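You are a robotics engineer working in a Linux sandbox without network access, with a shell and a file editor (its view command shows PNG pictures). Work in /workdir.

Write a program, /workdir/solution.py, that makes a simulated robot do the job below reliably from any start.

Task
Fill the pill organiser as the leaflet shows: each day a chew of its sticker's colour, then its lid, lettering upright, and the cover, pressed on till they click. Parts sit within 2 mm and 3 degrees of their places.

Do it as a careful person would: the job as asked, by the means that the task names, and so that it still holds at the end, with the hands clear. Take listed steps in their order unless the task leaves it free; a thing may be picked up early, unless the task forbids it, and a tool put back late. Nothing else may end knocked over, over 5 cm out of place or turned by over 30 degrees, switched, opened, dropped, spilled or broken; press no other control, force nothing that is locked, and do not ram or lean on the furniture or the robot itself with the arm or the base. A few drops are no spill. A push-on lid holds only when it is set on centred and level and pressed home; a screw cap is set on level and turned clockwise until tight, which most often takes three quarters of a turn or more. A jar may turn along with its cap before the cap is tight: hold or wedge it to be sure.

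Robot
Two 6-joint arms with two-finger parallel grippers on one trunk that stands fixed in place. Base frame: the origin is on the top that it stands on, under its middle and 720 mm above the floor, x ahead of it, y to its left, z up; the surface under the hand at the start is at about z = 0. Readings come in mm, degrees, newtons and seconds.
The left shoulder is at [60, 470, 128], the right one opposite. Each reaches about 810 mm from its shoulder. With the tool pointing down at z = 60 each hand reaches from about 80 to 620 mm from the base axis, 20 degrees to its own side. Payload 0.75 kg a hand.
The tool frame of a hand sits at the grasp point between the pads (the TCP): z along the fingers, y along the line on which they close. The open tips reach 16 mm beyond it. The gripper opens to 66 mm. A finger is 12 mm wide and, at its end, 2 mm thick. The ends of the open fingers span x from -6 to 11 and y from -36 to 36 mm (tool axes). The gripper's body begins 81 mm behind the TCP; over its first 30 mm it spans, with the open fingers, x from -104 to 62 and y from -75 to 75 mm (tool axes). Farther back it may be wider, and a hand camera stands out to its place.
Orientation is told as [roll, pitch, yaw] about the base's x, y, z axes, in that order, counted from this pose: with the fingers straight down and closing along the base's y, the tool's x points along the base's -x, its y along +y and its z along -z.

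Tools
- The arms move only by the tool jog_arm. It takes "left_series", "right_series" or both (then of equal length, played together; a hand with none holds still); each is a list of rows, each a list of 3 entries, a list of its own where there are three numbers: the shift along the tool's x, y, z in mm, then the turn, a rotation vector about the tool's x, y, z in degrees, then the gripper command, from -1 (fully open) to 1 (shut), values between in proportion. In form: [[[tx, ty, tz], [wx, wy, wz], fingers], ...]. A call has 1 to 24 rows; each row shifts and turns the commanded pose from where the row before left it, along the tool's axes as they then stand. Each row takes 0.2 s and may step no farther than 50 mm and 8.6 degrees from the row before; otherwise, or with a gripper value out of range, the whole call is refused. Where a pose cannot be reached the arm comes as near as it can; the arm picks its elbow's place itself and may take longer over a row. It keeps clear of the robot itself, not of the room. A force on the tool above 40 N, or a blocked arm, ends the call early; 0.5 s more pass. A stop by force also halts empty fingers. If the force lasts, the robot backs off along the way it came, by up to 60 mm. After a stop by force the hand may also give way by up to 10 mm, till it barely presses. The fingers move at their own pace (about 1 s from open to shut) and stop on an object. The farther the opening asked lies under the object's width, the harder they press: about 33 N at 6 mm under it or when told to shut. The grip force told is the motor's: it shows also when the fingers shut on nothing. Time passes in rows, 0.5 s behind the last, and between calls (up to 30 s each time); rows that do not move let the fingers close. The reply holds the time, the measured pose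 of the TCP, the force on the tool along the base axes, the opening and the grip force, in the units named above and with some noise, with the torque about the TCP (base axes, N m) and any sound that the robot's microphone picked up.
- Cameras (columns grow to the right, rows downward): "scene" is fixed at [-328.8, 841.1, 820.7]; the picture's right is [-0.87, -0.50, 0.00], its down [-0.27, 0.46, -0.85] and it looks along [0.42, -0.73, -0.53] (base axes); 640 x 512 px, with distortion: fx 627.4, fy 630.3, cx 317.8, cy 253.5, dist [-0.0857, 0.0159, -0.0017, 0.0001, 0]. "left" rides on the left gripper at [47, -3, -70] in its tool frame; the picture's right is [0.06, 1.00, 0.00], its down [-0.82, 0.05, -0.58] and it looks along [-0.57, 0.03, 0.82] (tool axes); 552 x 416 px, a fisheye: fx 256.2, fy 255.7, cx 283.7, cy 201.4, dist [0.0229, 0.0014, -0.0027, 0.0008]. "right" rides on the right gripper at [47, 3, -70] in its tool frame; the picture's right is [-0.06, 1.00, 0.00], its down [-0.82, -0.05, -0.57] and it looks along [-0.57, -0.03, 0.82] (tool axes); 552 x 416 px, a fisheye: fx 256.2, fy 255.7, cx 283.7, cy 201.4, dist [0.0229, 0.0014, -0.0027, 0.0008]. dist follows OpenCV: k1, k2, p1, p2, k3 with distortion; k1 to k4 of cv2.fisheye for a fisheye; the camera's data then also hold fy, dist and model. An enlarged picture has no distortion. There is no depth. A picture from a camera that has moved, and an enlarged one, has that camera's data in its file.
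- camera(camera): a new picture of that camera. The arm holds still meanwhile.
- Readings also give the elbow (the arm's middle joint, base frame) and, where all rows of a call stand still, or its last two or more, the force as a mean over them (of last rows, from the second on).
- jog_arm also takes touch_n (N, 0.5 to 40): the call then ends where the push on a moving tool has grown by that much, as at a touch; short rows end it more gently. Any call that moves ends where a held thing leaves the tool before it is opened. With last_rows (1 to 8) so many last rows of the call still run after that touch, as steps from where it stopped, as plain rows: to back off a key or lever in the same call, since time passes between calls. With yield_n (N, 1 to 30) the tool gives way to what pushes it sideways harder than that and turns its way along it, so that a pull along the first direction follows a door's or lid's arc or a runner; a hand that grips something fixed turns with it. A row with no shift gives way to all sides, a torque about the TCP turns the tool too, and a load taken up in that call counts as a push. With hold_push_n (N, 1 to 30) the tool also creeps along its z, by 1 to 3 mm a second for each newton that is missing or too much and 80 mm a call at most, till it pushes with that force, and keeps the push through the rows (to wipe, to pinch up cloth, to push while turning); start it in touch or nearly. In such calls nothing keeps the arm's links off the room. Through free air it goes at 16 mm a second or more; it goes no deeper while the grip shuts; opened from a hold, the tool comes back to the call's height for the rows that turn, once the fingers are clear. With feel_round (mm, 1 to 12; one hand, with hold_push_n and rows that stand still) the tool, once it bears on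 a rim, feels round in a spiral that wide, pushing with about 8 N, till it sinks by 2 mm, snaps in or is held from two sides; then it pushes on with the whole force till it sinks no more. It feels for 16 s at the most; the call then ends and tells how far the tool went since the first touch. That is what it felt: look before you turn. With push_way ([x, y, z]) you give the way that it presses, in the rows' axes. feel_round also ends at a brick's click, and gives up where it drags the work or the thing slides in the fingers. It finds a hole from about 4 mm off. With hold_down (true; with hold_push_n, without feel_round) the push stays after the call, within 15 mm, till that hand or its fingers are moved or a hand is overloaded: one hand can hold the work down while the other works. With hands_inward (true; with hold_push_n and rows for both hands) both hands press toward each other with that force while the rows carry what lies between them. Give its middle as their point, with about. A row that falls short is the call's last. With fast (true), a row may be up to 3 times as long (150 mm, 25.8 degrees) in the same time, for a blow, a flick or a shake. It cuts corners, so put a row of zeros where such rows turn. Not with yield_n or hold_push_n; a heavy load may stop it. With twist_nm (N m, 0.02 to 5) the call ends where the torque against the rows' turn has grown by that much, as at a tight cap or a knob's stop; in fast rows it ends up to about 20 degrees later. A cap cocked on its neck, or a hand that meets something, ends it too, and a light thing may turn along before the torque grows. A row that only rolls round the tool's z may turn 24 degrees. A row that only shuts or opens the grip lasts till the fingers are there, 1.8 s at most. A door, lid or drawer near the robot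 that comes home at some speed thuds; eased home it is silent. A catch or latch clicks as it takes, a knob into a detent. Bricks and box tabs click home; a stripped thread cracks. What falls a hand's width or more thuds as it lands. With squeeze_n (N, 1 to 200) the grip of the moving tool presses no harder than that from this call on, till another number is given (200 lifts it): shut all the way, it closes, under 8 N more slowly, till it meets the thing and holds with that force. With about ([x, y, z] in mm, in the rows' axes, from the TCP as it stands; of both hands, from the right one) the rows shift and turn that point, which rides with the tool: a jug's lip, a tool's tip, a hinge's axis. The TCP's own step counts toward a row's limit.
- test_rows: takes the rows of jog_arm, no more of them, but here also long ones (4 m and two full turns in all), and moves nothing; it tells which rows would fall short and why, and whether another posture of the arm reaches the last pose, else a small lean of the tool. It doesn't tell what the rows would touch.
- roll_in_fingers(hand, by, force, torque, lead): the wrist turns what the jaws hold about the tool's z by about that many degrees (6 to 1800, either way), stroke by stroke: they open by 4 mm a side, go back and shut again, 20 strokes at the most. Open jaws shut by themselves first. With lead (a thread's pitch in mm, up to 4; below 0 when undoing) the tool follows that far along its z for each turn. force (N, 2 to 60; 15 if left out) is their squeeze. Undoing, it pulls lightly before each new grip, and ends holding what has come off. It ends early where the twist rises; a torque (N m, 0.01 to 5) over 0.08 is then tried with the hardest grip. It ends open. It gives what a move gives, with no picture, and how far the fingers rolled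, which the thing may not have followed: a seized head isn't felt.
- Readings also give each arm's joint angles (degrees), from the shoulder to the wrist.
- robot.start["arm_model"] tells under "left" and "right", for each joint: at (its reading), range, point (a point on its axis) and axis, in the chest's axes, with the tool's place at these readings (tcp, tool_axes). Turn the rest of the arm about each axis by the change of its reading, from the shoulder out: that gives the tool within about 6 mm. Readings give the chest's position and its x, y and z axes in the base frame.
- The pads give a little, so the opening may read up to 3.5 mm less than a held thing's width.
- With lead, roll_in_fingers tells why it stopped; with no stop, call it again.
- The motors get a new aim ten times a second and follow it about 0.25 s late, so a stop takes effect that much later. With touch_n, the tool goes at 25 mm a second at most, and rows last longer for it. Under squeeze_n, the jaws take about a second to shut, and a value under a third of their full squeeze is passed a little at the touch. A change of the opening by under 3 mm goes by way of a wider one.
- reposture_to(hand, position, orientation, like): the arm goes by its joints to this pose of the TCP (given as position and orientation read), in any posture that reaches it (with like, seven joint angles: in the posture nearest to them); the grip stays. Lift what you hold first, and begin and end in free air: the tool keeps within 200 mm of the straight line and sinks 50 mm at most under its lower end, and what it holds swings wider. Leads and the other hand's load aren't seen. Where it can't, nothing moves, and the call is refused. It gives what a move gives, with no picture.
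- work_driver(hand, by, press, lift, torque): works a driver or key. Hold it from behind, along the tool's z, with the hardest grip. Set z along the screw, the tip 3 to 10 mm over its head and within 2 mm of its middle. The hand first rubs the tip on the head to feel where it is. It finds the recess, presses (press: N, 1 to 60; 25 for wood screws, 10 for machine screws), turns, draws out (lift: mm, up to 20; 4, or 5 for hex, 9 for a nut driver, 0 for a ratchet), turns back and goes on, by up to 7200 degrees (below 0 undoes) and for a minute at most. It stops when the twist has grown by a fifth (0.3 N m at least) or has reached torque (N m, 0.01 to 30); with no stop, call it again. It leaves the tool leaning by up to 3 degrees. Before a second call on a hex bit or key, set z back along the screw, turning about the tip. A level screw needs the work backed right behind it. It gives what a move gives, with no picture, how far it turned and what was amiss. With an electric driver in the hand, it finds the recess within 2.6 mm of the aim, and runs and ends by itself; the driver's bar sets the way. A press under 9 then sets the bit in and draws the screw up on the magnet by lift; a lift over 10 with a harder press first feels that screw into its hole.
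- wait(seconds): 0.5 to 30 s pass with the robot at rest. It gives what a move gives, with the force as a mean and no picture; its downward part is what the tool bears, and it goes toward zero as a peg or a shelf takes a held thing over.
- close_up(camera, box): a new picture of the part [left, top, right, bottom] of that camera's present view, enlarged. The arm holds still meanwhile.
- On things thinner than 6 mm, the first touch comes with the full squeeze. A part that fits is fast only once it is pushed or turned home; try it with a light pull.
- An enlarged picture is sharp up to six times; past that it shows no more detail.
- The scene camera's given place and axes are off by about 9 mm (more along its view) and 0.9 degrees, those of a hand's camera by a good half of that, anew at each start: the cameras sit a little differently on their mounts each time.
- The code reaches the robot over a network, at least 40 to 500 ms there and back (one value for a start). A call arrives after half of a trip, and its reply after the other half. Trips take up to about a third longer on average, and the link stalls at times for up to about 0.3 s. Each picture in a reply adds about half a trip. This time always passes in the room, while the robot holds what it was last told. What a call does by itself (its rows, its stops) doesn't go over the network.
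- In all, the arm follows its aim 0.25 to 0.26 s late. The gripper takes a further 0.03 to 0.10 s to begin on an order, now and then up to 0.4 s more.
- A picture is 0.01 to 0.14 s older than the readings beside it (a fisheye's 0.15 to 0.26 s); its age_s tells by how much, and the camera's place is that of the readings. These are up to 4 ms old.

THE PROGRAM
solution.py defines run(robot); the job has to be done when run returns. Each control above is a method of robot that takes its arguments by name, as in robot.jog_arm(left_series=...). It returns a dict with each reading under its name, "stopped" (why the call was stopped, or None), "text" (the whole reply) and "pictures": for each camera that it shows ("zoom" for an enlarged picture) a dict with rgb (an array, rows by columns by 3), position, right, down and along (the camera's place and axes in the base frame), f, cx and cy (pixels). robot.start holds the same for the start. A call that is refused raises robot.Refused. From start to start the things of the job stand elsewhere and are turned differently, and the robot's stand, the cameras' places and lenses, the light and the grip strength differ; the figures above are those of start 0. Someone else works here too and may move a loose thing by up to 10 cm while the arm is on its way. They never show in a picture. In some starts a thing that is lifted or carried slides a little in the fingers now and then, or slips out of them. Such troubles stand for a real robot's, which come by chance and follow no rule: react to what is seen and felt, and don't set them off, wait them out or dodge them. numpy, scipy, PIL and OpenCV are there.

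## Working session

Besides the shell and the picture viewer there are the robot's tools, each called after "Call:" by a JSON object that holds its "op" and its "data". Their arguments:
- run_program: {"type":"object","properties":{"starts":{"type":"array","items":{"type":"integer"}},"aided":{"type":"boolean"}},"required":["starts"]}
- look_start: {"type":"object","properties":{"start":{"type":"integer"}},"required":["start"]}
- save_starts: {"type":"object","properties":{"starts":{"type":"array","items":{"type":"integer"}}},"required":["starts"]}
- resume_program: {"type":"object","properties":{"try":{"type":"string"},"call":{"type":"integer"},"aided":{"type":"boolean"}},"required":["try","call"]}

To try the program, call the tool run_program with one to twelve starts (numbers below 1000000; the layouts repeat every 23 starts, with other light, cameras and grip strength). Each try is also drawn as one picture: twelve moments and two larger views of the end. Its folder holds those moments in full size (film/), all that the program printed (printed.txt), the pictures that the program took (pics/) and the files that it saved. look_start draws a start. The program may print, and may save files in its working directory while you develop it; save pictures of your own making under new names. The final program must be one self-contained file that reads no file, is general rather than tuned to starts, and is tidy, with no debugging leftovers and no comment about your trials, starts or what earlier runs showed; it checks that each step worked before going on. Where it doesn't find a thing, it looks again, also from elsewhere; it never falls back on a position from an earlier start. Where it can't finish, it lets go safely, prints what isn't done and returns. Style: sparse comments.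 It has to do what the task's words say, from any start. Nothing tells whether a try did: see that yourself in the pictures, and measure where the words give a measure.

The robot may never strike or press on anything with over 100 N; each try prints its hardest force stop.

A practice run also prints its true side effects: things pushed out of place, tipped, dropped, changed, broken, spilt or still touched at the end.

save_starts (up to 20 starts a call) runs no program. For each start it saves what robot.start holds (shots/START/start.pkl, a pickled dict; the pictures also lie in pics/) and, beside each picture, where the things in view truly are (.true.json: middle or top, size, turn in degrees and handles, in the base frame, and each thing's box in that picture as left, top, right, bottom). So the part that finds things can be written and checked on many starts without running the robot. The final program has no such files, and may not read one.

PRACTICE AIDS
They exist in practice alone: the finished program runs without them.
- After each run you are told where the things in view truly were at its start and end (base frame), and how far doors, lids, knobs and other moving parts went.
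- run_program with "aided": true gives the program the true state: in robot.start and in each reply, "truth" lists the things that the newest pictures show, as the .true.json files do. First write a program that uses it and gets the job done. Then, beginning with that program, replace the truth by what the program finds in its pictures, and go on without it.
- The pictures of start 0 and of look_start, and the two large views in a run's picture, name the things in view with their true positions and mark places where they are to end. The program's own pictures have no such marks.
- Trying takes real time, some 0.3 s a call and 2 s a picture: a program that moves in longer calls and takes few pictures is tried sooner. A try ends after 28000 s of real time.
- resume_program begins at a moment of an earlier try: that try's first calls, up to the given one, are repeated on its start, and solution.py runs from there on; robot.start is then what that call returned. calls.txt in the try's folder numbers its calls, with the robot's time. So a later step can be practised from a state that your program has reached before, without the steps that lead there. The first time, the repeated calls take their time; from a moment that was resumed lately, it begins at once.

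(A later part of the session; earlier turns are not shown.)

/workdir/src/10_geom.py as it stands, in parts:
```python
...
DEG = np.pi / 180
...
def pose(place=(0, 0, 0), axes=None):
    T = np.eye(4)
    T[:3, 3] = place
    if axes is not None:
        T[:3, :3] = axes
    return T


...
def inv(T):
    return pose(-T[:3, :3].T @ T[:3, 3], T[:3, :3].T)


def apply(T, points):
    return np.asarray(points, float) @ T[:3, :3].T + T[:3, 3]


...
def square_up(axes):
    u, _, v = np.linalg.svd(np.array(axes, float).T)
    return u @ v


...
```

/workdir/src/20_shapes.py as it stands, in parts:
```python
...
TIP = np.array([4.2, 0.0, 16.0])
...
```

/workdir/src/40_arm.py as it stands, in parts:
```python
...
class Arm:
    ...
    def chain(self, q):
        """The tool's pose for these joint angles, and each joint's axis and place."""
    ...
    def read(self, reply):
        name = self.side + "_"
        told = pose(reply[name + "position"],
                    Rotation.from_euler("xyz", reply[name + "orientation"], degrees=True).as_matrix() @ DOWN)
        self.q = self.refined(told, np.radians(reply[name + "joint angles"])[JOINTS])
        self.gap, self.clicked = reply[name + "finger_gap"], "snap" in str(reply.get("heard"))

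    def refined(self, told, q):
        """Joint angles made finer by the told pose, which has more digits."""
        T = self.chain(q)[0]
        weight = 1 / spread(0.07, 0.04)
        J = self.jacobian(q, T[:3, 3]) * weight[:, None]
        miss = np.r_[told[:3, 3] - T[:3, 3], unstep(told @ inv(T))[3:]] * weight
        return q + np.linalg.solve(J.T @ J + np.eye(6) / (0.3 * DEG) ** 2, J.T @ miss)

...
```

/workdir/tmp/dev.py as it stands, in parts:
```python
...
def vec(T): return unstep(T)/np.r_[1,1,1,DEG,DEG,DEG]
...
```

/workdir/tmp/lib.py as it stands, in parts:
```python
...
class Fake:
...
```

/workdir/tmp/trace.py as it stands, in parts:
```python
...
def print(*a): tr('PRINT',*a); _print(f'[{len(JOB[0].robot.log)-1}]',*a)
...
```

```bash
cd /workdir && cat tmp/trace.py tmp/dev.py tmp/mk.sh tmp/t19.py tmp/t14.py tmp/ov.py tmp/e4.py tmp/lib.py; ls runs; ls runs/014_start1 | head -20; python3 tmp/t19.py | tail -60
```

```text
# development wrapper: writes trace.txt and overlays, prints little
_run=run; TR=[]; EYES=[]; JOB=[]; STOP_AFTER=None
def tr(*a): TR.append(f'[{len(JOB[0].robot.log)-1 if JOB else 0}] '+' '.join(str(x) for x in a))
_print=print
def print(*a): tr('PRINT',*a); _print(f'[{len(JOB[0].robot.log)-1}]',*a)
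_Fi=Fit.__init__
def _fi(s,eye,shape,guess,*a,**k):
    _Fi(s,eye,shape,guess,*a,**k); s.guess=guess; eye.__dict__.setdefault('fits',{})[getattr(shape,'__name__','')]=s
Fit.__init__=_fi
_look=Arm.look
def _lk(s,*a):
    e=_look(s,*a); e.n=len(s.robot.log)-1; EYES.append(e); return e
Arm.look=_lk
def wrapm(cls,name,after):
    f=getattr(cls,name)
    def g(s,*a,**k):
        r=f(s,*a,**k); after(s,r,*a,**k); return r
    setattr(cls,name,g)
def truths(job,key):
    for n,k,r in job.robot.log[::-1]:
        if r.get('truth') and n in('camera','close_up'): return [t for t in r['truth'] if key in t['name']]
    return []
def ftxt(f): return 'none' if f is None else f'{f.share:.2f} {f.count} {vec(pose(-f.pivot)@inv(f.guess)@f.pose@pose(f.pivot))}'
wrapm(Job,'measure',lambda s,r,eye,part,*a,**k:tr('  measure',part,ftxt(r)))
wrapm(Job,'sight_organiser',lambda s,r,eye,*a,**k:tr('  org',r is not None,ftxt(r or eye.fits['organiser_edges'])))
wrapm(Job,'sight',lambda s,r,seat,*a:tr('  on seat',vec(inv(r@seat)@s.arm.hand@s.held.grip)))
wrapm(Arm,'settle',lambda s,r,*a,**k:tr('  settle',round(r,2)))
wrapm(Job,'plan',lambda s,r,*a:tr('PLAN',r[0],r[1][0].side,r[1][1:],vec(r[2])[[0,1,5]],'->',vec(r[3])[[0,1,2,5]]))
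wrapm(Job,'clear_ways',lambda s,r,*a:r or tr('  REFUSED',s.robot.log[-1][2]['text'][:200]))
wrapm(Job,'pick',lambda s,r,part,g:tr('  pick',r,part,s.arm.gap,vec(g@part.grip) if r else vec(part.place)))
wrapm(Job,'survey',lambda s,r:tr('SURVEY',vec(s.organiser),s.colours,[(str(p),*[int(v) for v in p.place[:2,3]],round(float(p.weight),2)) for p in s.table.parts]))
RES=[]
def _insp(s,r,part,seat,day):
    o=truths(s,'pill org'); t=''
    if o:
        O=flat(*o[0]['centre'][:2],0,(o[0]['yaw']+90)*DEG); c=apply(O@seat,(0,0,0))
        ts=sorted(truths(s,part.kind.name),key=lambda t:np.hypot(*(t['centre'][:2]-c[:2])))
        if ts: t=f"truth {np.array(ts[0]['centre'])-[*c[:2],0]} yaw {wrap(ts[0]['yaw']-o[0]['yaw'],90):.0f} tilt {ts[0].get('tilt')}"
    tr('DONE',part,day,None if r is None else vec(r),t); RES.append(f"{part.kind.name[0]}{day}:"+('?' if r is None else f"{np.hypot(*r[:2,3]):.1f}/{abs(heading(r))/DEG:.1f}"))
    if STOP_AFTER==(part.kind.name,day): raise Trouble('stop') from None
wrapm(Job,'inspect',_insp)
_ji=Job.__init__
def _jinit(s,r): _ji(s,r); JOB.append(s); SETUP(s)
Job.__init__=_jinit
def SETUP(job): pass
def run(robot):
    R=Rec(robot)
    def hook(n,k,r):
        if r.get('stopped') or r.get('heard'): tr('  EVENT',r.get('heard'),str(r.get('stopped'))[:110])
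    R.hook=hook; t0=time.time()
    try: _run(R)
    except BaseException: _print(traceback.format_exc()[-900:])
    finally:
        _print(' '.join(RES),'calls',len(R.log),'clock',[r['clock'] for _,_,r in R.log if 'clock' in r][-1],'real',int(time.time()-t0))
        open('trace.txt','w').write('\n'.join(TR)+'\n')
        for e in EYES: cv2.imwrite(f'o{e.n:04d}.jpg',draw(e,getattr(e,'fits',{}).values(),str(e.n))[...,::-1])
        R.save()
import pickle,time,traceback
np.set_printoptions(precision=1,suppress=True,linewidth=200)
def draw(eye,fits,text='',z=1):
    im=eye.rgb*min(3,200/max(np.percentile(eye.rgb,98),1))
    im=np.ascontiguousarray(cv2.resize(im.clip(0,255).astype(np.uint8),None,fx=z,fy=z,interpolation=cv2.INTER_CUBIC))
    for f in fits:
        if not f.count: continue
        at=(eye.project(apply(f.pose,f.edges[:,:3]))+.5)*z-.5
        for p,a in zip(at,f.agree): cv2.circle(im,(int(p[0]*16),int(p[1]*16)),14,(0,255,0) if a else (255,0,0),-1,cv2.LINE_AA,4)
    cv2.putText(im,text,(4,16),0,.5,(255,255,0),1,cv2.LINE_AA)
    return im
def vec(T): return unstep(T)/np.r_[1,1,1,DEG,DEG,DEG]
class Rec:
    def __init__(s,robot):
        s.r=robot; s.start=robot.start; s.log=[('start',{},robot.start)]; s.Refused=robot.Refused; s.hook=None
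    def __getattr__(s,n):
        def f(**k):
            t=time.time()
            r=getattr(s.r,n)(**k); r['_dt']=time.time()-t; s.log.append((n,k,r))
            if s.hook: s.hook(n,k,r)
            return r
        return f
    def save(s): pickle.dump(s.log,open('log.pkl','wb'))
#!/bin/bash
# usage: mk.sh experiment.py  -> solution.py
cd /workdir; for f in src/*.py; do cat $f; done > solution.py; cat tmp/dev.py "$@" >> solution.py; python3 -m py_compile solution.py
exec(open('/workdir/tmp/lib.py').read())
import sys
for run_ in sys.argv[1:]:
    log=pickle.load(open(f'runs/{run_}/log.pkl','rb')); arms={s:Arm(Fake(log[0][2]),s) for s in('left','right')}; out=[]
    for i,(n,k,r) in enumerate(log[1:],1):
        if n!='jog_arm': continue
        s='left' if 'left_series' in k else 'right'; a=arms[s]; p0=apply(a.chain(a.q)[0],TIP); g=a.gap; a.read(r)
        if abs(a.gap-g)>1.5 and len(k[s+'_series'])==3:
            d=apply(a.chain(a.q)[0],TIP)-p0; out.append(f'{"c" if a.gap<g else "o"}{int(a.q[2]/DEG)}:{np.hypot(*d[:2]):.1f}/{d[2]:.1f}')
    print(' '.join(out))
exec(open('/workdir/tmp/lib.py').read())
import sys
np.set_printoptions(precision=2)
log=pickle.load(open(f'runs/{sys.argv[1]}/log.pkl','rb')); arms={s:Arm(Fake(log[0][2]),s) for s in('left','right')}
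cmd={s:a.q.copy() for s,a in arms.items()}
for i,(n,k,r) in enumerate(log[1:int(sys.argv[3])],1):
    if n!='jog_arm': continue
    s='left' if 'left_series' in k else 'right'; a=arms[s]; T=a.chain(cmd[s])[0]; q0=a.q; c0=cmd[s]; p0=apply(a.chain(q0)[0],TIP)
    for row in k[s+'_series']:
        T=T@step(np.r_[row[0],np.radians(row[1])]); cmd[s]=a.solve(T,cmd[s],lambda q:a.chain(q)[0])
    a.read(r)
    if r['stopped']: cmd[s]=a.q.copy()
    if i>=int(sys.argv[2]): print(i,len(k[s+'_series']),'dcmd',(cmd[s]-c0)/DEG,'dq',(a.q-q0)/DEG,'lag',(cmd[s]-a.q)/DEG,'tip',apply(a.chain(a.q)[0],TIP)-p0)
print(a.q/DEG)
import sys,glob,cv2,numpy as np
import os; os.path.exists('/workdir/tmp/a.png') and os.remove('/workdir/tmp/a.png')
exec(open('/workdir/tmp/lib.py').read())
d=f'/workdir/runs/{sys.argv[1]}'; fs=sorted(glob.glob(d+'/o*.jpg')); num=lambda f:int(f[-8:-4])
if ',' in sys.argv[2]: fs=[f for f in fs if num(f) in [int(x) for x in sys.argv[2].split(',') if x]]
else: fs=[f for f in fs if num(f)>=int(sys.argv[2])][:int(sys.argv[3]) if len(sys.argv)>3 else 8]
mont([cv2.imread(f)[...,::-1] for f in fs],'/workdir/tmp/a.png',4 if len(fs)>6 else 3,420 if len(fs)>6 else 500)
def run(robot):
    R=Rec(robot); job=Job(R); rng=np.random.default_rng(1); out=[]
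    for arm,spots in zip(job.arms,([(330,-160,90),(330,20,-90)],[(330,20,-90),(280,-30,90)])):
        job.use(arm)
        for x,y,yaw in spots:
            T=outlook(x,y,100,yaw,0); arm.travel(T,100)
            for name,amp,prof in (('fast',1,(1,1,0)),('med',1,(1,1,.5,.15,0)),('slow',1,(1,1,.75,.5,.3,.15,.05,0)),('small',.6,(1,1,.5,.15,0))):
                T2=pose((*rng.normal(0,1.5,2),0))@T; qt=arm.solve(T2,arm.q); at=apply(T2,TIP); J=arm.jacobian(qt,at)
                rad=unit(np.r_[(at-arm.shoulder)[:2],0]); tan=np.cross([0,0,1],rad); best=None
                for a,b,c in itertools.product((-1,1),repeat=3):
                    d=np.linalg.solve(J,np.r_[0,0,7,(a*2*rad+b*2*tan+c*np.array([0,0,1.5]))*DEG]); m=np.min(np.abs(d)/FRICTION)
                    if best is None or m>best[0]: best=(m,d)
                d=best[1]*amp; s=np.sign(d); back=d+s*arm.friction*2
                cur=arm.q+arm.lag; aim=qt-s*arm.friction; res=[]
                for k in range(6):
                    poses=[arm.chain(q)[0] for q in [cur]+[aim+(d*p+s*arm.friction*2*(i<2)) for i,p in enumerate(prof)]]
                    rows=[[v[:3].tolist(),np.degrees(v[3:]).tolist(),-1] for v in [unstep(inv(a)@b) for a,b in zip(poses,poses[1:])]]
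                    arm.jog(rows); cur=aim; e=apply(arm.hand,TIP)-at; res.append(f'{np.hypot(*e[:2]):.1f}/{abs(e[2]):.1f}'); out.append((name,k,(arm.q-qt)/DEG))
                    aim=aim+(qt-arm.q)*(1 if k==0 else .7)
                arm.lag=-s*arm.friction
                print(arm.side[0],y,name,' '.join(res))
            print(d/DEG)
    for name in('fast','med','slow','small'): print(name,[np.sqrt(np.mean([o[2]**2 for o in out if o[0]==name and c(o[1])],0)).round(2).tolist() for c in(lambda k:k==0,lambda k:k>1)])
    R.save()
import glob,pickle,json,time,os
exec(compile("\n".join(open(f).read() for f in sorted(glob.glob('/workdir/src/*.py'))),'lib','exec'))
exec(compile(open('/workdir/tmp/dev.py').read(),'dev','exec'))
class Fake:
    def __init__(s,start): s.start=start
def shot(n): return pickle.load(open(f'/workdir/shots/{n}/start.pkl','rb'))
def mont(ims,path,cols=4,size=480):
    out=[]
    for a in ims:
        k=size/max(a.shape[:2]); a=cv2.resize(np.clip(a,0,255).astype(np.uint8),None,fx=k,fy=k,interpolation=cv2.INTER_AREA)
        if a.ndim==2: a=np.dstack([a]*3)
        out.append(a)
    h=max(a.shape[0] for a in out); w=max(a.shape[1] for a in out)
    out=[np.pad(a,((0,h-a.shape[0]),(0,w-a.shape[1]),(0,0))) for a in out]
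    cols=min(cols,len(out))
    while len(out)%cols: out.append(out[0]*0)
    cv2.imwrite(path,np.vstack([np.hstack(out[i:i+cols]) for i in range(0,len(out),cols)])[...,::-1])
003_start6
004_start14
005_start14
006_start1
007_start3
008_start11
009_start0
009_start5
010_start0
011_start0
012_start0
013_start1
013_start12
013_start2
013_start21
013_start3
013_start4
013_start7
013_start8
014_start0
014_start1
014_start12
015_start1
calls.txt
eyes.pkl
film
film.png
log.pkl
o0001.jpg
o0002.jpg
o0005.jpg
o0007.jpg
o0009.jpg
o0011.jpg
o0013.jpg
o0015.jpg
o0017.jpg
o0020.jpg
o0022.jpg
o0024.jpg
o0026.jpg
o0028.jpg
o0030.jpg
```

View /workdir/start0/pics/000_scene.png

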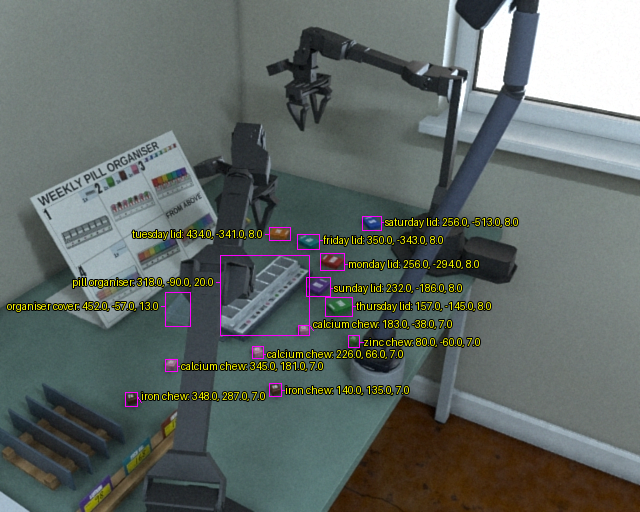

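```bash
cd /workdir && python3 tmp/t19.py 014_start0 014_start1 014_start12 012_start0 011_start0 010_start0 2>&1 | tail; head -c 7000 runs/014_start1/trace.txt
```

```text
c103:1.0/0.1 o68:0.5/0.3 c119:1.0/-0.1 o61:1.1/0.1 c50:0.9/0.6 o67:1.0/0.3 c69:0.6/-0.1 o68:0.8/2.0 c69:0.6/0.5 o67:0.1/-0.1 c68:1.4/0.8 o69:1.3/0.6 c68:1.2/1.8 o64:0.5/0.0 c68:0.4/1.6 o69:0.5/-1.0 c68:0.2/0.2 o66:1.2/0.1 c69:0.8/0.3 o69:0.5/0.8 c68:0.6/-0.2 o66:0.2/-0.1 c68:0.9/0.5 o69:0.5/-0.3 c68:1.3/-1.1 o67:0.1/-0.2 c68:1.4/-0.5 o66:1.7/0.2
c80:1.4/-0.1 o61:0.7/-0.5 c91:1.0/-0.5 o72:0.9/-0.2 c73:1.0/-0.2 o48:0.2/-1.8 c57:0.6/-0.7 o76:1.0/0.1 c119:0.1/-0.2 o89:0.9/1.3 c83:0.5/0.2 o86:0.3/0.4 c41:1.0/5.7 o41:0.7/0.0 c33:0.6/4.0 o33:0.3/0.3 c34:1.1/4.6 o34:0.1/-0.0 c31:0.5/-1.0 o71:1.9/-0.1 c83:0.8/-0.6 o95:1.1/0.4 c32:0.2/-0.3 o99:0.3/0.1 c98:0.7/0.2 o71:2.8/-0.1 c82:1.3/-0.1 o83:0.7/0.0 c87:1.2/0.8 o76:3.0/0.1 c74:0.1/0.9 o73:0.1/0.5 c80:0.9/-0.2 o74:0.0/-0.2 c81:0.1/0.1 o73:0.7/-0.1 c81:0.5/0.3 o70:2.1/0.7 c81:0.8/0.9 o74:1.6/-1.4
c120:0.8/0.2 o68:0.2/-0.5 c84:0.5/0.3 o48:1.3/1.6 c66:1.8/1.7 o31:0.6/1.9 c112:0.5/-0.0 o89:0.3/0.2 c123:0.7/0.2 o86:1.7/-0.7 c88:0.8/0.3 o94:0.5/-0.0 c43:1.3/2.4 o107:0.1/0.1 c110:1.5/1.1 o74:0.2/-0.0 c88:1.2/0.1 o87:1.9/0.4 c88:0.5/0.2 o108:0.4/0.1 o68:0.7/1.7 o67:1.3/0.1 o68:1.6/0.2 o68:0.5/0.4
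c124:0.3/-0.1 o93:1.3/0.2 c147:0.5/-0.1 o101:0.1/-0.0 c121:0.1/0.3 o107:0.7/0.0


[30]   org True 0.93 916 [ 0.  0. -0. -0. -0.  0.]
[30]   org True 0.88 789 [-4.4 -4.6 -0.5 -0.3  0.7  0.1]
[30]   org True 0.85 922 [ 0.9  1.5  0.8  0.3 -0.2 -0.1]
[30]   org True 0.91 589 [ 1.2  0.3 -0.4  0.2  0.8 -0.2]
[30]   org True 0.63 362 [ 2.6 -1.8 -1.5 -0.1  0.5 -0.2]
[30]   org True 0.74 485 [-1.2  0.3  0.6  0.3 -0.6  0.1]
[30]   org True 0.64 367 [-0.4  0.2  1.2 -0.1 -0.6  0.1]
[30]   org True 0.87 437 [ 0.   0.   0.  -0.  -0.2  0. ]
[30]   org True 0.78 715 [-2.3 -0.9  0.9  0.6  1.9  0.1]
[30]   org True 0.89 981 [ 2.3  0.1  1.6 -0.2  0.1  0.3]
[30]   org True 0.76 391 [ 2.5 -0.4 -3.3 -0.1  0.8 -0.2]
[30]   org True 0.67 534 [-0.4 -2.2 -4.1 -0.   0.9  0.3]
[30]   org True 0.73 306 [-2.  -0.7 -2.2  0.2  0.   0. ]
[30] SURVEY [314.8 -90.8   0.    0.    0.   -0.4] ['pink', 'brown', 'pink', 'green', 'brown', 'pink', 'green'] [('Tuesday lid', 197, -277, 0.45), ('Saturday lid', 258, -370, 0.63), ('pink chew', 247, 104, 1.31), ('brown chew', 295, 88, 1.62), ('green chew', 325, 134, 0.52), ('green chew', 282, 247, 0.67), ('pink chew', 413, 139, 0.89), ('brown chew', 476, 74, 0.35), ('Friday lid', 117, -89, 0.68), ('pink chew', 161, 62, 0.69), ('Sunday lid', 179, -446, 0.46), ('Thursday lid', 361, -322, 0.37), ('Wednesday lid', 396, -491, 0.69), ('Monday lid', 511, -405, 0.64), ('clear cover', 456, -136, 0.98)]
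[30] PLAN pink chew left (0, 0) [413.6 139.1 -45. ] -> [327.6  17.1  10.  -90.4]
[35]   measure pink chew 0.92 115 [-0.6 -0.1  1.8  0.7  0.1  0.5]
[37]   measure pink chew 1.00 124 [ 0.1  0.  -0.6 -0.   0.  -0. ]
[38]   settle 1.4
[40]   settle 0.57
[41]   pick True pink chew 17.7 [-0.5  0.  -0.2  0.   0.1  0. ]
[43]   measure pink chew 0.92 72 [ 0.8 -0.1  1.   0.   0.2  0.1]
[43]   org True 0.86 201 [ 0.9  0.  -0.9 -0.1  0.1  0.1]
[43]   on seat [ 3.1 -1.6 32.7  0.3  0.4 -0.2]
[46]   settle 0.4
[47]   measure pink chew 0.95 74 [ 0.1  0.  -1.2  0.2 -0.4  0.1]
[47]   org True 0.82 204 [-0.1  0.2  0.3  0.   0.  -0.1]
[47]   on seat [ 0.1 -0.4 24.5 -0.3 -0.8  0.1]
[56]   settle 0.81
[57]   measure pink chew 0.51 42 [ 1.   0.4 -1.7  0.2 -0.4 -0.1]
[57]   org True 0.70 225 [ 0.1  0.  -0.  -0.1 -0.1  0.1]
[57]   on seat [ 0.8 -0.6  6.2  0.8 -0.8 -0.2]
[66]   settle 0.78
[67]   measure pink chew 0.50 35 [ 0.8 -0.1 -1.6 -0.  -0.3 -0. ]
[67]   org True 0.70 199 [ 0.   0.2 -0.   0.1  0.   0. ]
[67]   on seat [ 1.4 -0.4 -1.3 -0.9 -0.2  0. ]
[71]   settle 0.42
[72]   measure pink chew 0.55 32 [ 0.9 -0.2  0.  -0.1 -0.5  0.1]
[72]   org True 0.73 220 [ 0.1  0.  -0.3  0.2 -0.  -0.1]
[72]   on seat [ 0.9 -0.5  1.  -1.5 -0.4  0.2]
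[80]   settle 2.51
[81]   measure pink chew 0.54 35 [-0.4  0.1  0.6  0.  -0.1  0. ]
[81]   org True 0.69 211 [-0.2 -0.3  0.  -0.  -0.1 -0. ]
[81]   on seat [-2.1 -1.7  1.1 -2.4 -0.1 -0. ]
[84]   settle 0.31
[85]   measure pink chew 0.54 34 [ 0.2  0.1 -1.5  0.2 -0.7 -0.1]
[85]   org True 0.77 205 [-0.1  0.2  0.1 -0.2  0.   0.1]
[85]   on seat [ 0.5 -0.4 -0.1 -0.1 -0.  -0.1]
[89]   org True 0.92 240 [ 0.1 -0.1 -0.4 -0.2  0.2  0.1]
[89]   measure pink chew 0.46 49 [-2.1 -0.6 -0.1 -0.  -0.   2.6]
[89] DONE pink chew 0 [-2.1 -0.6 -0.1 -0.  -0.   2.6] truth [-1.  2. 16.] yaw 2 tilt 0
[89] PLAN brown chew left (0, 0) [296.   88.6 -45. ] -> [327.3 -18.8  10.  -90.4]
[94]   measure brown chew 0.82 93 [ 0.9  0.4 -3.6  0.1  0.2  1.7]
[96]   measure brown chew 0.98 122 [-0.6  0.1  1.4 -0.3  0.3 -0.1]
[97]   settle 0.58
[99]   settle 0.17
[100]   pick True brown chew 17.8 [-0.1  0.   0.   0.  -0.   0. ]
[102]   measure brown chew 0.79 48 [ 2.3  0.2 -1.7  0.  -0.3 -0.2]
[102]   org True 0.88 396 [ 0.1  0.1  0.  -0.2  0.3  0. ]
[102]   on seat [ 2.5 -3.  26.7 -0.1  0.1 -0.2]
[111]   settle 1.45
[112]   measure brown chew 0.78 58 [-0.5  0.   0.9 -0.1  0.9  0.1]
[112]   org True 0.85 390 [ 0.2 -0.2  0.  -0.1  0.  -0. ]
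[112]   on seat [-0.4  0.4 28.4 -0.8 -0.1  0.2]
[121]   settle 1.6
[122]   measure brown chew 0.47 28 [ 0.1  0.4 -0.1  0.1  0.  -0.2]
[122]   org True 0.73 396 [-0.3  0.1 -0.1  0.1  0.   0. ]
[122]   on seat [-0.9 -0.5  5.3  1.1  0.6 -0.2]
[131]   settle 1.33
[132]   measure brown chew 0.41 38 [-0.1  0.1 -0.2 -0.1 -0.1  0.2]
[132] PRINT the brown chew has shifted in the fingers
[134]   measure brown chew 0.95 75 [-1.2 -0.5  2.4 -0.5 -2.2  0.4]
[139]   settle 0.99
[142] PLAN brown chew left (0, 0) [200.6 -19.6 179.6] -> [327.4 -18.8  10.  -90.4]
[147]   measure brown chew 0.92 115 [-1.2 -0.3  0.3  1.8 -0.7 -0.6]
[149]   measure brown chew 0.86 109 [ 0.4  0.2 -1.   0.2 -0.   0.3]
[151]   settle 1.08
[153]   settle 0.45
[154]   pick True brown chew 17.6 [-0.4  0.  -0.3  0.   0.2  0. ]
[156]   measure brown chew 0.85 59 [ 1.2  0.3 -2.6  0.2  0.3  0.1]
[156]   org True 0.86 369 [-0.3  0.3 -0.4 -0.   0.3  0. ]
[156]   on seat [ 2.3 -1.3 27.4  0.1  0.5  0.2]
[165]   settle 0.92
[166]   measure brown chew 0.88 63 [-0.1 -0.   0.3  0.3  1.4  0.2]
[166]   org True 0.84 395 [ 0.  -0.3  0.5 -0.2  0.  -0. ]
[166]   on seat [-1.  -0.5 24.4 -0.2  0.6  0.4]
[175]   settle 1.9
[176]   measure brown chew 0.56 37 [ 0.4 -0.  -0.7  0.1 -0.2 -0.1]
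[176]   org True 0.68 407 [ 0.1 -0.2 -0.2  0.1 -0.   0. ]
[176]   on seat [-0.8 -0.7  3.7 -0.5 -0.5 -0.2]
[185]   settle 1.08
[186]   measure brown chew 0.51 33 [ 0.3 -0.  -0.4 -0.  -0.1  0.1]
[186]   org True 0.72 376 [ 0.1  0.2  0.2  0.  -0.   0. ]
[186]   on seat [-0.5 -1.2  0.4 -0.2  0.7  0.1]
[194]   settle 0.78
[195]   measure brown chew 0.60 42 [-0.   0.  -0.   0.  -0.4 -0.1]
[195]   org True 0.72 381 [-0.1  0.2 -0.1  0.   0.  -0. ]
[195]   on seat [-0.5 -1.1  1.1  0.   0.6 -0.2]
[203]   settle 1.67
[204]   measure brown chew 0.63 48 [ 0.  -0.  -0.1  0.1 -0.2 -0.2]
[204]   org True 0.72 346 [ 0.4 -0.2 -0.2 -0.   0.  -0. ]
[204]   on seat [-1.5 -1.5 -1.   0.3  0.8 -0.3]
[212]   settle 0.7
[213]   measure brown chew 0.61 44 [ 0.1 -0.1 -0.1  0.  -0.2 -0.1]
[213]   org True 0.72 358 [-0.3 -0.2  0.   0.   0.  -0. ]
[213]   on seat [ 0.2 -0.3  0.1  0.4  0.8 -0.1]
[217]   org True 0.95 457 [ 0.1 -0.2 -0.2 -0.1  0.2  0. ]
[217]   measure brown chew 0.48 46 [-3.5  0.9 -0.1  0.   0.  -0.2]
[217] DONE brown chew 1 [-3.5  0.9 -0.1  0.   0.  -0.2] truth [ 0.  3. 16.] yaw 1 tilt 0
[217] PLAN pink chew right (0, 0) [161.2  62.9  80.5] -> [327.2 -54.8  10.   89.6]
[223]   measure pink chew 1.00 124 [-1.1  0.2  2.7 -0.1  0.   0.2]
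[225]   measure pink chew 0.98 122 [-0.3  0.  -0.4  0.4  0.   0.2]
[226]   settle 0.64
[235]   settle 1.31
[236]   pick True pink chew 17.7 [-1.   0.  -1.9  0.   0.7  0. ]
[238]   measure pink chew 0.81 61 [-0.4  0.2  1.   0.  -1.3  0.1]
[238]   org True 0.76 388 [-0.  -0.7 -0.9  0.2  0.2 -0. ]
[238]   on seat [ 0.7 -0.2 32.6  0.4 -1.6 -0. ]
[247]   settle 0.65
[248]   measure pink chew 0.91 74 [ 0.6  0.1 -0.5  0.1  0.3 -0.1]
[248]   org True 0.74 349 [ 0.1 -0.2 -0.1  0.  -0.   0. ]
[248]   on seat [ 0.  -0.3 25.8 -0.4  1.1 -0.2]
[257]   settle 0.68
[258]   measure pink chew 0.61 47 [-0.4 -0.4  0.2  0.1  0.2 -0.2]
[258]   org True 0.71 371 [-0.3 -0.  -0.  -0.   0.  -0. ]
[258]   on seat [ 0.3 -1.1  6.9  0.1 -0.6
```

```bash
cd /workdir && cat > tmp/t20.py <<'E'
exec(open('/workdir/tmp/lib.py').read())
import sys
np.set_printoptions(precision=2)
for run_ in sys.argv[1:]:
    log=pickle.load(open(f'runs/{run_}/log.pkl','rb')); arms={s:Arm(Fake(log[0][2]),s) for s in('left','right')}; out=[]; prev=None
    for i,(n,k,r) in enumerate(log[1:],1):
        if n=='jog_arm':
            s='left' if 'left_series' in k else 'right'; a=arms[s]; a.read(r); prev=(len(k[s+'_series']),r['clock'])
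        elif n in('camera','close_up') and prev:
            a=arms[k['camera']]; p=list(r['pictures'].values())[0]; pl=pose(p['position'],square_up([p[x] for x in('right','down','along')]))
            q=a.refined(pl@inv(a.mount_told),a.q); d=apply(a.chain(q)[0],TIP)-apply(a.chain(a.q)[0],TIP); out.append((prev[0],np.hypot(*d[:2]),abs(d[2]),r.get('clock',np.nan)-prev[1])); prev=None
    o=np.array(out)
    for m in(o[:,0]==1,o[:,0]>1): print(run_,m.sum(),np.percentile(o[m,1],[50,80,95,100]),np.percentile(o[m,2],[50,80,95,100]),np.nanmedian(o[m,3]))
E
python3 tmp/t20.py 014_start0 014_start1 014_start12; cat tmp/e3.py; sed -n 36,45p runs/014_start1/calls.txt | cut -c1-400
```

```text
014_start0 11 [0.72 0.79 0.96 1.06] [0.28 0.4  0.5  0.54] nan
014_start0 68 [0.24 0.53 0.93 1.32] [0.14 0.3  0.55 1.44] nan
014_start1 36 [0.47 0.84 1.09 1.5 ] [0.23 0.41 0.76 1.69] nan
014_start1 88 [0.35 0.62 0.96 1.27] [0.17 0.33 0.54 1.38] nan
014_start12 52 [0.83 1.07 1.29 1.55] [0.17 0.33 0.64 1.4 ] nan
014_start12 272 [0.59 0.96 1.33 1.77] [0.19 0.34 0.45 0.53] nan
V={'right':[(330,-100,200,0,10),(400,-200,250,90,10),(300,-120,150,160,0),(200,-130,250,90,15),(150,-330,270,90,10),(440,-400,270,0,10),(250,-470,270,0,10)],
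'left':[(290,20,190,-10,10),(370,120,240,-90,10),(270,10,150,-160,0),(170,130,260,-90,15),(200,330,270,-90,10),(400,280,270,-20,10)]}
HOME={'left':view(300,400,250,0,0),'right':view(300,-450,250,0,0)}
def run(robot):
    R=Rec(robot); arms={s:Arm(R,s) for s in('left','right')}; o=truth(R,'pill organiser'); rng=np.random.default_rng(int(abs(robot.start['left_position'][0])*10))
    W=Reckoning(list(arms.values()),flat(*o[:2,3]))
    try:
        arms['right'].travel(HOME['right'],200)
        for side in('left','right'):
            a=arms[side]
            e=a.lens; f=max([Fit(e,lambda _:finger_edges(66),inv(a.mount)@pose((0,0,dz)),spread(5,.2),9,TIP) for dz in(-8,0,8)],key=lambda f:f.share); a.mount=inv(f.pose)
            for k,v in enumerate(V[side]):
                a.travel(view(*v),130); e=a.look(); R.log[-1][2]['tag']='survey'
                if k<4: fit_org(W,a,e)
            if side=='left': a.travel(HOME['left'],200)
        W.rework(); shift=W.organiser@inv(flat(*o[:2,3])); a=arms['right']
        for name in list(rng.permutation([d.lower()+' lid' for d in DAYS])[:2])+['organiser cover','chews']:
            if name=='chews': continue
            P=shift@truth(R,name)
            Gs=[P@grasp(8 if 'lid' in name else 14,y+(90 if 'cover' in name else 0),t) for t in(0,15,-15,30,-30) for y in(0,180)]
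            Gs=[G for G in Gs if a.posture(raised(G,35)) is not None and 130<G[0,3]<500 and G[0,0]<.8 and G[2,2]<-.8 and G[:2,2]@(G[:2,3]-a.shoulder[:2])>-20]
            if not Gs: continue
            for h in((110,35) if 'cover' in name else (35,)):
                try: a.travel(raised(Gs[0],h))
                except Trouble as t: print(t); continue
                a.look(); R.log[-1][2]['tag']=name
                a.look(apply(P,corners(34,40,0,14) if 'lid' in name else corners(140,40,0,25))); R.log[-1][2]['tag']=name
        a.travel(HOME['right'],200); a=arms['left']; done=set()
        for t in R.log[-2][2].get('truth',[])+[t for n,k,r in R.log for t in r.get('truth',[])]:
            if 'chew' not in t['name'] or t['name'] in done: continue
            P=shift@flat(*t['centre'][:2],0,t['yaw']*DEG)
            if not(P[0,3]>130 and P[1,3]<250): continue
            G=min([P@grasp(9,y) for y in(0,90,180,270)],key=lambda G:abs(wrap(heading(G@pose(axes=DOWN))+70*DEG)))
            if a.posture(raised(G,35)) is None: continue
            done.add(t['name']); a.travel(raised(G,35)); a.look(); R.log[-1][2]['tag']=t['name']; a.look(apply(P,corners(25,25,0,14))); R.log[-1][2]['tag']=t['name']
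    finally: R.save()
QUIET=True
36 84.9 s jog_arm
37 85.3 s close_up
38 86.7 s jog_arm
39 88.5 s jog_arm
40 89.6 s jog_arm
41 92.9 s jog_arm
42 96.5 s jog_arm
43 96.8 s close_up
44 98.8 s jog_arm
45 99.9 s jog_arm/workdir/tmp/t20.py:13: RuntimeWarning: All-NaN slice encountered
  for m in(o[:,0]==1,o[:,0]>1): print(run_,m.sum(),np.percentile(o[m,1],[50,80,95,100]),np.percentile(o[m,2],[50,80,95,100]),np.nanmedian(o[m,3]))
```

```bash
cd /workdir && cat > tmp/t20.py <<'E'
exec(open('/workdir/tmp/lib.py').read())
import sys
np.set_printoptions(precision=2)
for run_ in sys.argv[1:2]:
    log=pickle.load(open(f'runs/{run_}/log.pkl','rb')); arms={s:Arm(Fake(log[0][2]),s) for s in('left','right')}; out=[]; prev=None
    for i,(n,k,r) in enumerate(log[1:int(sys.argv[3])],1):
        if n=='jog_arm':
            s='left' if 'left_series' in k else 'right'; a=arms[s]; q0=a.q; a.read(r); prev=(len(k[s+'_series']),r['clock'],a.q-q0)
        elif n in('camera','close_up') and prev:
            a=arms[k['camera']]; p=list(r['pictures'].values())[0]; pl=pose(p['position'],square_up([p[x] for x in('right','down','along')]))
            q=a.refined(pl@inv(a.mount_told),a.q)
            if i>=int(sys.argv[2]): print(i,a.side[0],n[:3],prev[0],'last',np.clip(prev[2]/DEG,-9,9),'dq',(q-a.q)/DEG,vec(pose(-TIP)@inv(a.chain(a.q)[0])@pl@inv(a.mount_told)@pose(TIP)))
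            prev=None
print({k:v for k,v in p.items() if k!='rgb'}); print(r['text'][:600]); print(log[40][2]['text'])
E
python3 tmp/t20.py 014_start12 1 140
```

```text
5 r cam 9 last [ 1.46  9.   -9.    7.71 -9.    2.75] dq [ 0.01  0.01  0.02 -0.03  0.    0.04] [ 0.04 -0.04  0.15  0.04 -0.    0.03]
7 r cam 16 last [-8.86 -3.89 -4.02 -9.    7.86 -9.  ] dq [-0.01  0.06 -0.2  -0.02 -0.06 -0.07] [-0.34 -0.75 -0.51  0.15 -0.11 -0.04]
9 r cam 14 last [ 9.   -7.66  9.    7.26 -9.   -9.  ] dq [ 0.01 -0.03  0.02  0.07 -0.18  0.02] [-0.2  -0.67 -0.16  0.21 -0.02  0.02]
11 r cam 14 last [ 9.   -2.37 -9.   -5.33  9.    9.  ] dq [-0.02  0.05 -0.07 -0.07 -0.09  0.02] [-0.49 -0.55 -0.03  0.1  -0.08  0.06]
13 r cam 10 last [-7.94 -9.    9.    1.23 -2.36 -8.15] dq [-0.    0.04 -0.11 -0.06 -0.09  0.02] [-0.44 -0.53 -0.43  0.13 -0.11  0.05]
15 r cam 16 last [-9.    9.   -9.    6.58  3.66  9.  ] dq [-0.04  0.02 -0.02  0.01 -0.03  0.05] [-0.27 -0.21  0.03 -0.03 -0.02  0.09]
17 r cam 9 last [-9.   -9.    9.   -2.05 -4.1  -9.  ] dq [-0.02  0.01 -0.07 -0.   -0.02 -0.  ] [-0.23 -0.1  -0.33  0.   -0.08  0.02]
20 l cam 18 last [ 9.   9.  -9.   6.2  9.   9. ] dq [ 0.02 -0.04  0.13 -0.03 -0.1  -0.  ] [ 0.02 -0.06  0.36 -0.   -0.03  0.  ]
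22 l cam 15 last [-8.91 -8.8   4.55 -9.    4.55 -9.  ] dq [ 0.06 -0.14  0.28  0.04 -0.05  0.08] [ 0.1  -0.89  0.2   0.06  0.04  0.  ]
24 l cam 13 last [ 9.   -0.53  9.    5.73 -9.   -9.  ] dq [ 0.14 -0.11  0.25 -0.11  0.01  0.14] [-0.92 -0.94  0.28  0.15  0.1   0.  ]
26 l cam 14 last [ 8.66 -9.    9.   -3.85  9.    9.  ] dq [0.11 0.04 0.05 0.04 0.04 0.11] [-0.16 -0.87  0.39  0.04  0.12  0.02]
28 l cam 10 last [-9.   -9.    9.   -1.56 -6.55 -9.  ] dq [ 0.16 -0.01  0.09  0.04  0.01  0.12] [-0.3  -0.72  0.34  0.06  0.04  0.06]
30 l cam 13 last [-9.    9.   -9.    8.1   7.25  9.  ] dq [ 0.06  0.04  0.   -0.03 -0.03  0.04] [-0.18 -0.34  0.25 -0.04  0.01  0.  ]
34 l cam 12 last [ 9.   -9.    9.   -2.85 -9.    9.  ] dq [ 0.13  0.06 -0.06 -0.03  0.01  0.12] [ 0.02 -0.7   0.08 -0.04 -0.    0.02]
37 l clo 6 last [-0.05  5.61  4.14  0.85 -9.   -7.85] dq [ 0.05  0.09 -0.14 -0.01  0.1   0.  ] [-0.3  -0.39 -0.03 -0.02  0.06  0.05]
42 l clo 3 last [ 0.17  0.02  2.15 -0.69 -2.21 -0.69] dq [-0.01 -0.21  0.4  -0.14 -0.23 -0.04] [-1.02 -0.08  0.18  0.15 -0.03  0.06]
47 l clo 1 last [ 0.01  0.08 -0.11  0.    0.03  0.01] dq [-0.01 -0.16  0.34 -0.07 -0.14 -0.01] [-0.93  0.14  0.26  0.05 -0.05  0.02]
57 l clo 1 last [-0.02 -0.04  0.29  0.04 -0.11 -0.04] dq [-0.01 -0.15  0.32 -0.13 -0.12 -0.02] [-1.14  0.08  0.23  0.08 -0.1   0.05]
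66 l clo 1 last [-0.01  0.   -0.03 -0.    0.02 -0.01] dq [ 0.04 -0.23  0.41 -0.15 -0.17  0.07] [-1.11  0.4  -0.02  0.13 -0.07  0.01]
75 l clo 1 last [-0.01 -0.02 -0.    0.15 -0.01 -0.06] dq [-0.   -0.15  0.32 -0.02 -0.16 -0.05] [-0.79  0.36  0.21  0.02 -0.    0.05]
84 l clo 1 last [ 0.03 -0.01  0.1  -0.33  0.43  0.15] dq [-0.03 -0.18  0.33 -0.1  -0.08 -0.03] [-1.34  0.05  0.03  0.05 -0.11  0.03]
94 l clo 1 last [-0.03 -0.03 -0.    0.    0.61 -0.03] dq [-0.01 -0.17  0.29 -0.13 -0.06  0.04] [-1.15  0.08 -0.09  0.08 -0.11 -0.01]
103 l clo 1 last [-0.12 -0.04 -0.01  0.2   0.27  0.42] dq [ 0.02 -0.14  0.38 -0.14 -0.22  0.03] [-0.98  0.21  0.59  0.12 -0.07  0.03]
112 l clo 1 last [-0.02  0.13  0.12  0.04  0.5  -0.42] dq [-0.02 -0.13  0.31 -0.13  0.01 -0.06] [-1.55  0.18  0.38  0.02 -0.22  0.07]
116 l clo 5 last [-0.01 -1.79 -3.47 -0.04  5.01  0.46] dq [ 0.   -0.16  0.31 -0.17 -0.1   0.03] [-1.09 -0.04  0.13  0.13 -0.12  0.  ]
120 l cam 8 last [-9.   -9.    9.   -2.14 -5.58 -9.  ] dq [-0.02 -0.16  0.25 -0.16 -0.13 -0.02] [-0.97 -0.12 -0.08  0.15 -0.07  0.05]
123 l clo 6 last [ 0.27  2.93  4.84 -0.95 -7.96 -3.75] dq [-0.03 -0.12  0.26 -0.11 -0.14 -0.01] [-0.99  0.13  0.24  0.08 -0.06  0.02]
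132 l clo 8 last [ 2.43  4.07 -2.49  0.22 -1.71 -9.  ] dq [ 0.12  0.05 -0.06 -0.05  0.11  0.09] [-0.25 -0.96  0.19  0.    0.12  0.03]
{'position': array([327.2,  24.4, 133. ]), 'right': array([ 1.  ,  0.08, -0.  ]), 'down': array([ 0.07, -0.82,  0.57]), 'along': array([ 0.04, -0.57, -0.82]), 'f': 531.8, 'cx': 352.9, 'cy': 486.9, 'age_s': 0.174}
clock: 166.7
left_position: [330.1, -21.4, 60.5]
left_orientation: [-0.6, -0.2, -89.9]
left_contact_force: [1.7, -3.5, -5.0]
left_torque: [-0.18, -0.13, -0.01]
left_finger_gap: 17.7
left_grasp_force: 2.8
left_joint angles: [61.0, 47.8, 0.0, 47.1, 0.6, 85.3, -29.0]
left_elbow: [187.0, 241.1, 285.9]
right_position: [300.7, -423.6, 244.4]
right_orientation: [-0.5, 0.9, -0.1]
right_contact_force: [0.6, -1.1, 0.2]
right_torque: [0.04, 0.01, -0.02]
right_finger_gap: 66.0
right_grasp_force: 0.1
right_joint angles: [11.1, -20.8, 0.0, 108.0, -0.3, 93.8, 11.2]
right_elbow: [9.9, -479.9, 430.0]
left join
clock: 82.2
left_position: [329.1, 21.8, 72.0]
left_orientation: [0.5, -0.3, 91.3]
left_contact_force: [0.0, -1.3, 3.3]
left_torque: [0.26, 0.04, 0.0]
left_finger_gap: 17.7
left_grasp_force: 3.0
left_joint angles: [58.9, 37.5, 0.0, 63.6, 0.3, 79.3, 150.1]
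left_elbow: [178.9, 272.9, 330.0]
right_position: [300.6, -423.7, 244.6]
right_orientation: [-0.4, 0.9, -0.1]
right_contact_force: [-0.7, -0.7, 0.2]
right_torque: [-0.02, 0.02, 0.0]
right_finger_gap: 66.0
right_grasp_force: 0.0
right_joint angles: [11.1, -20.8, 0.0, 108.0, -0.3, 93.8, 11.1]
right_elbow: [9.9, -479.9, 430.0]
left joints allow a turn about the tool's z of: [320.0, -20.0]
chest position: [0.0, -0.1, 127.9]
chest axes: [[1.0, 0.0, 0.0], [0.0, 1.0, 0.0], [0.0, 0.0, 1.0]]
```

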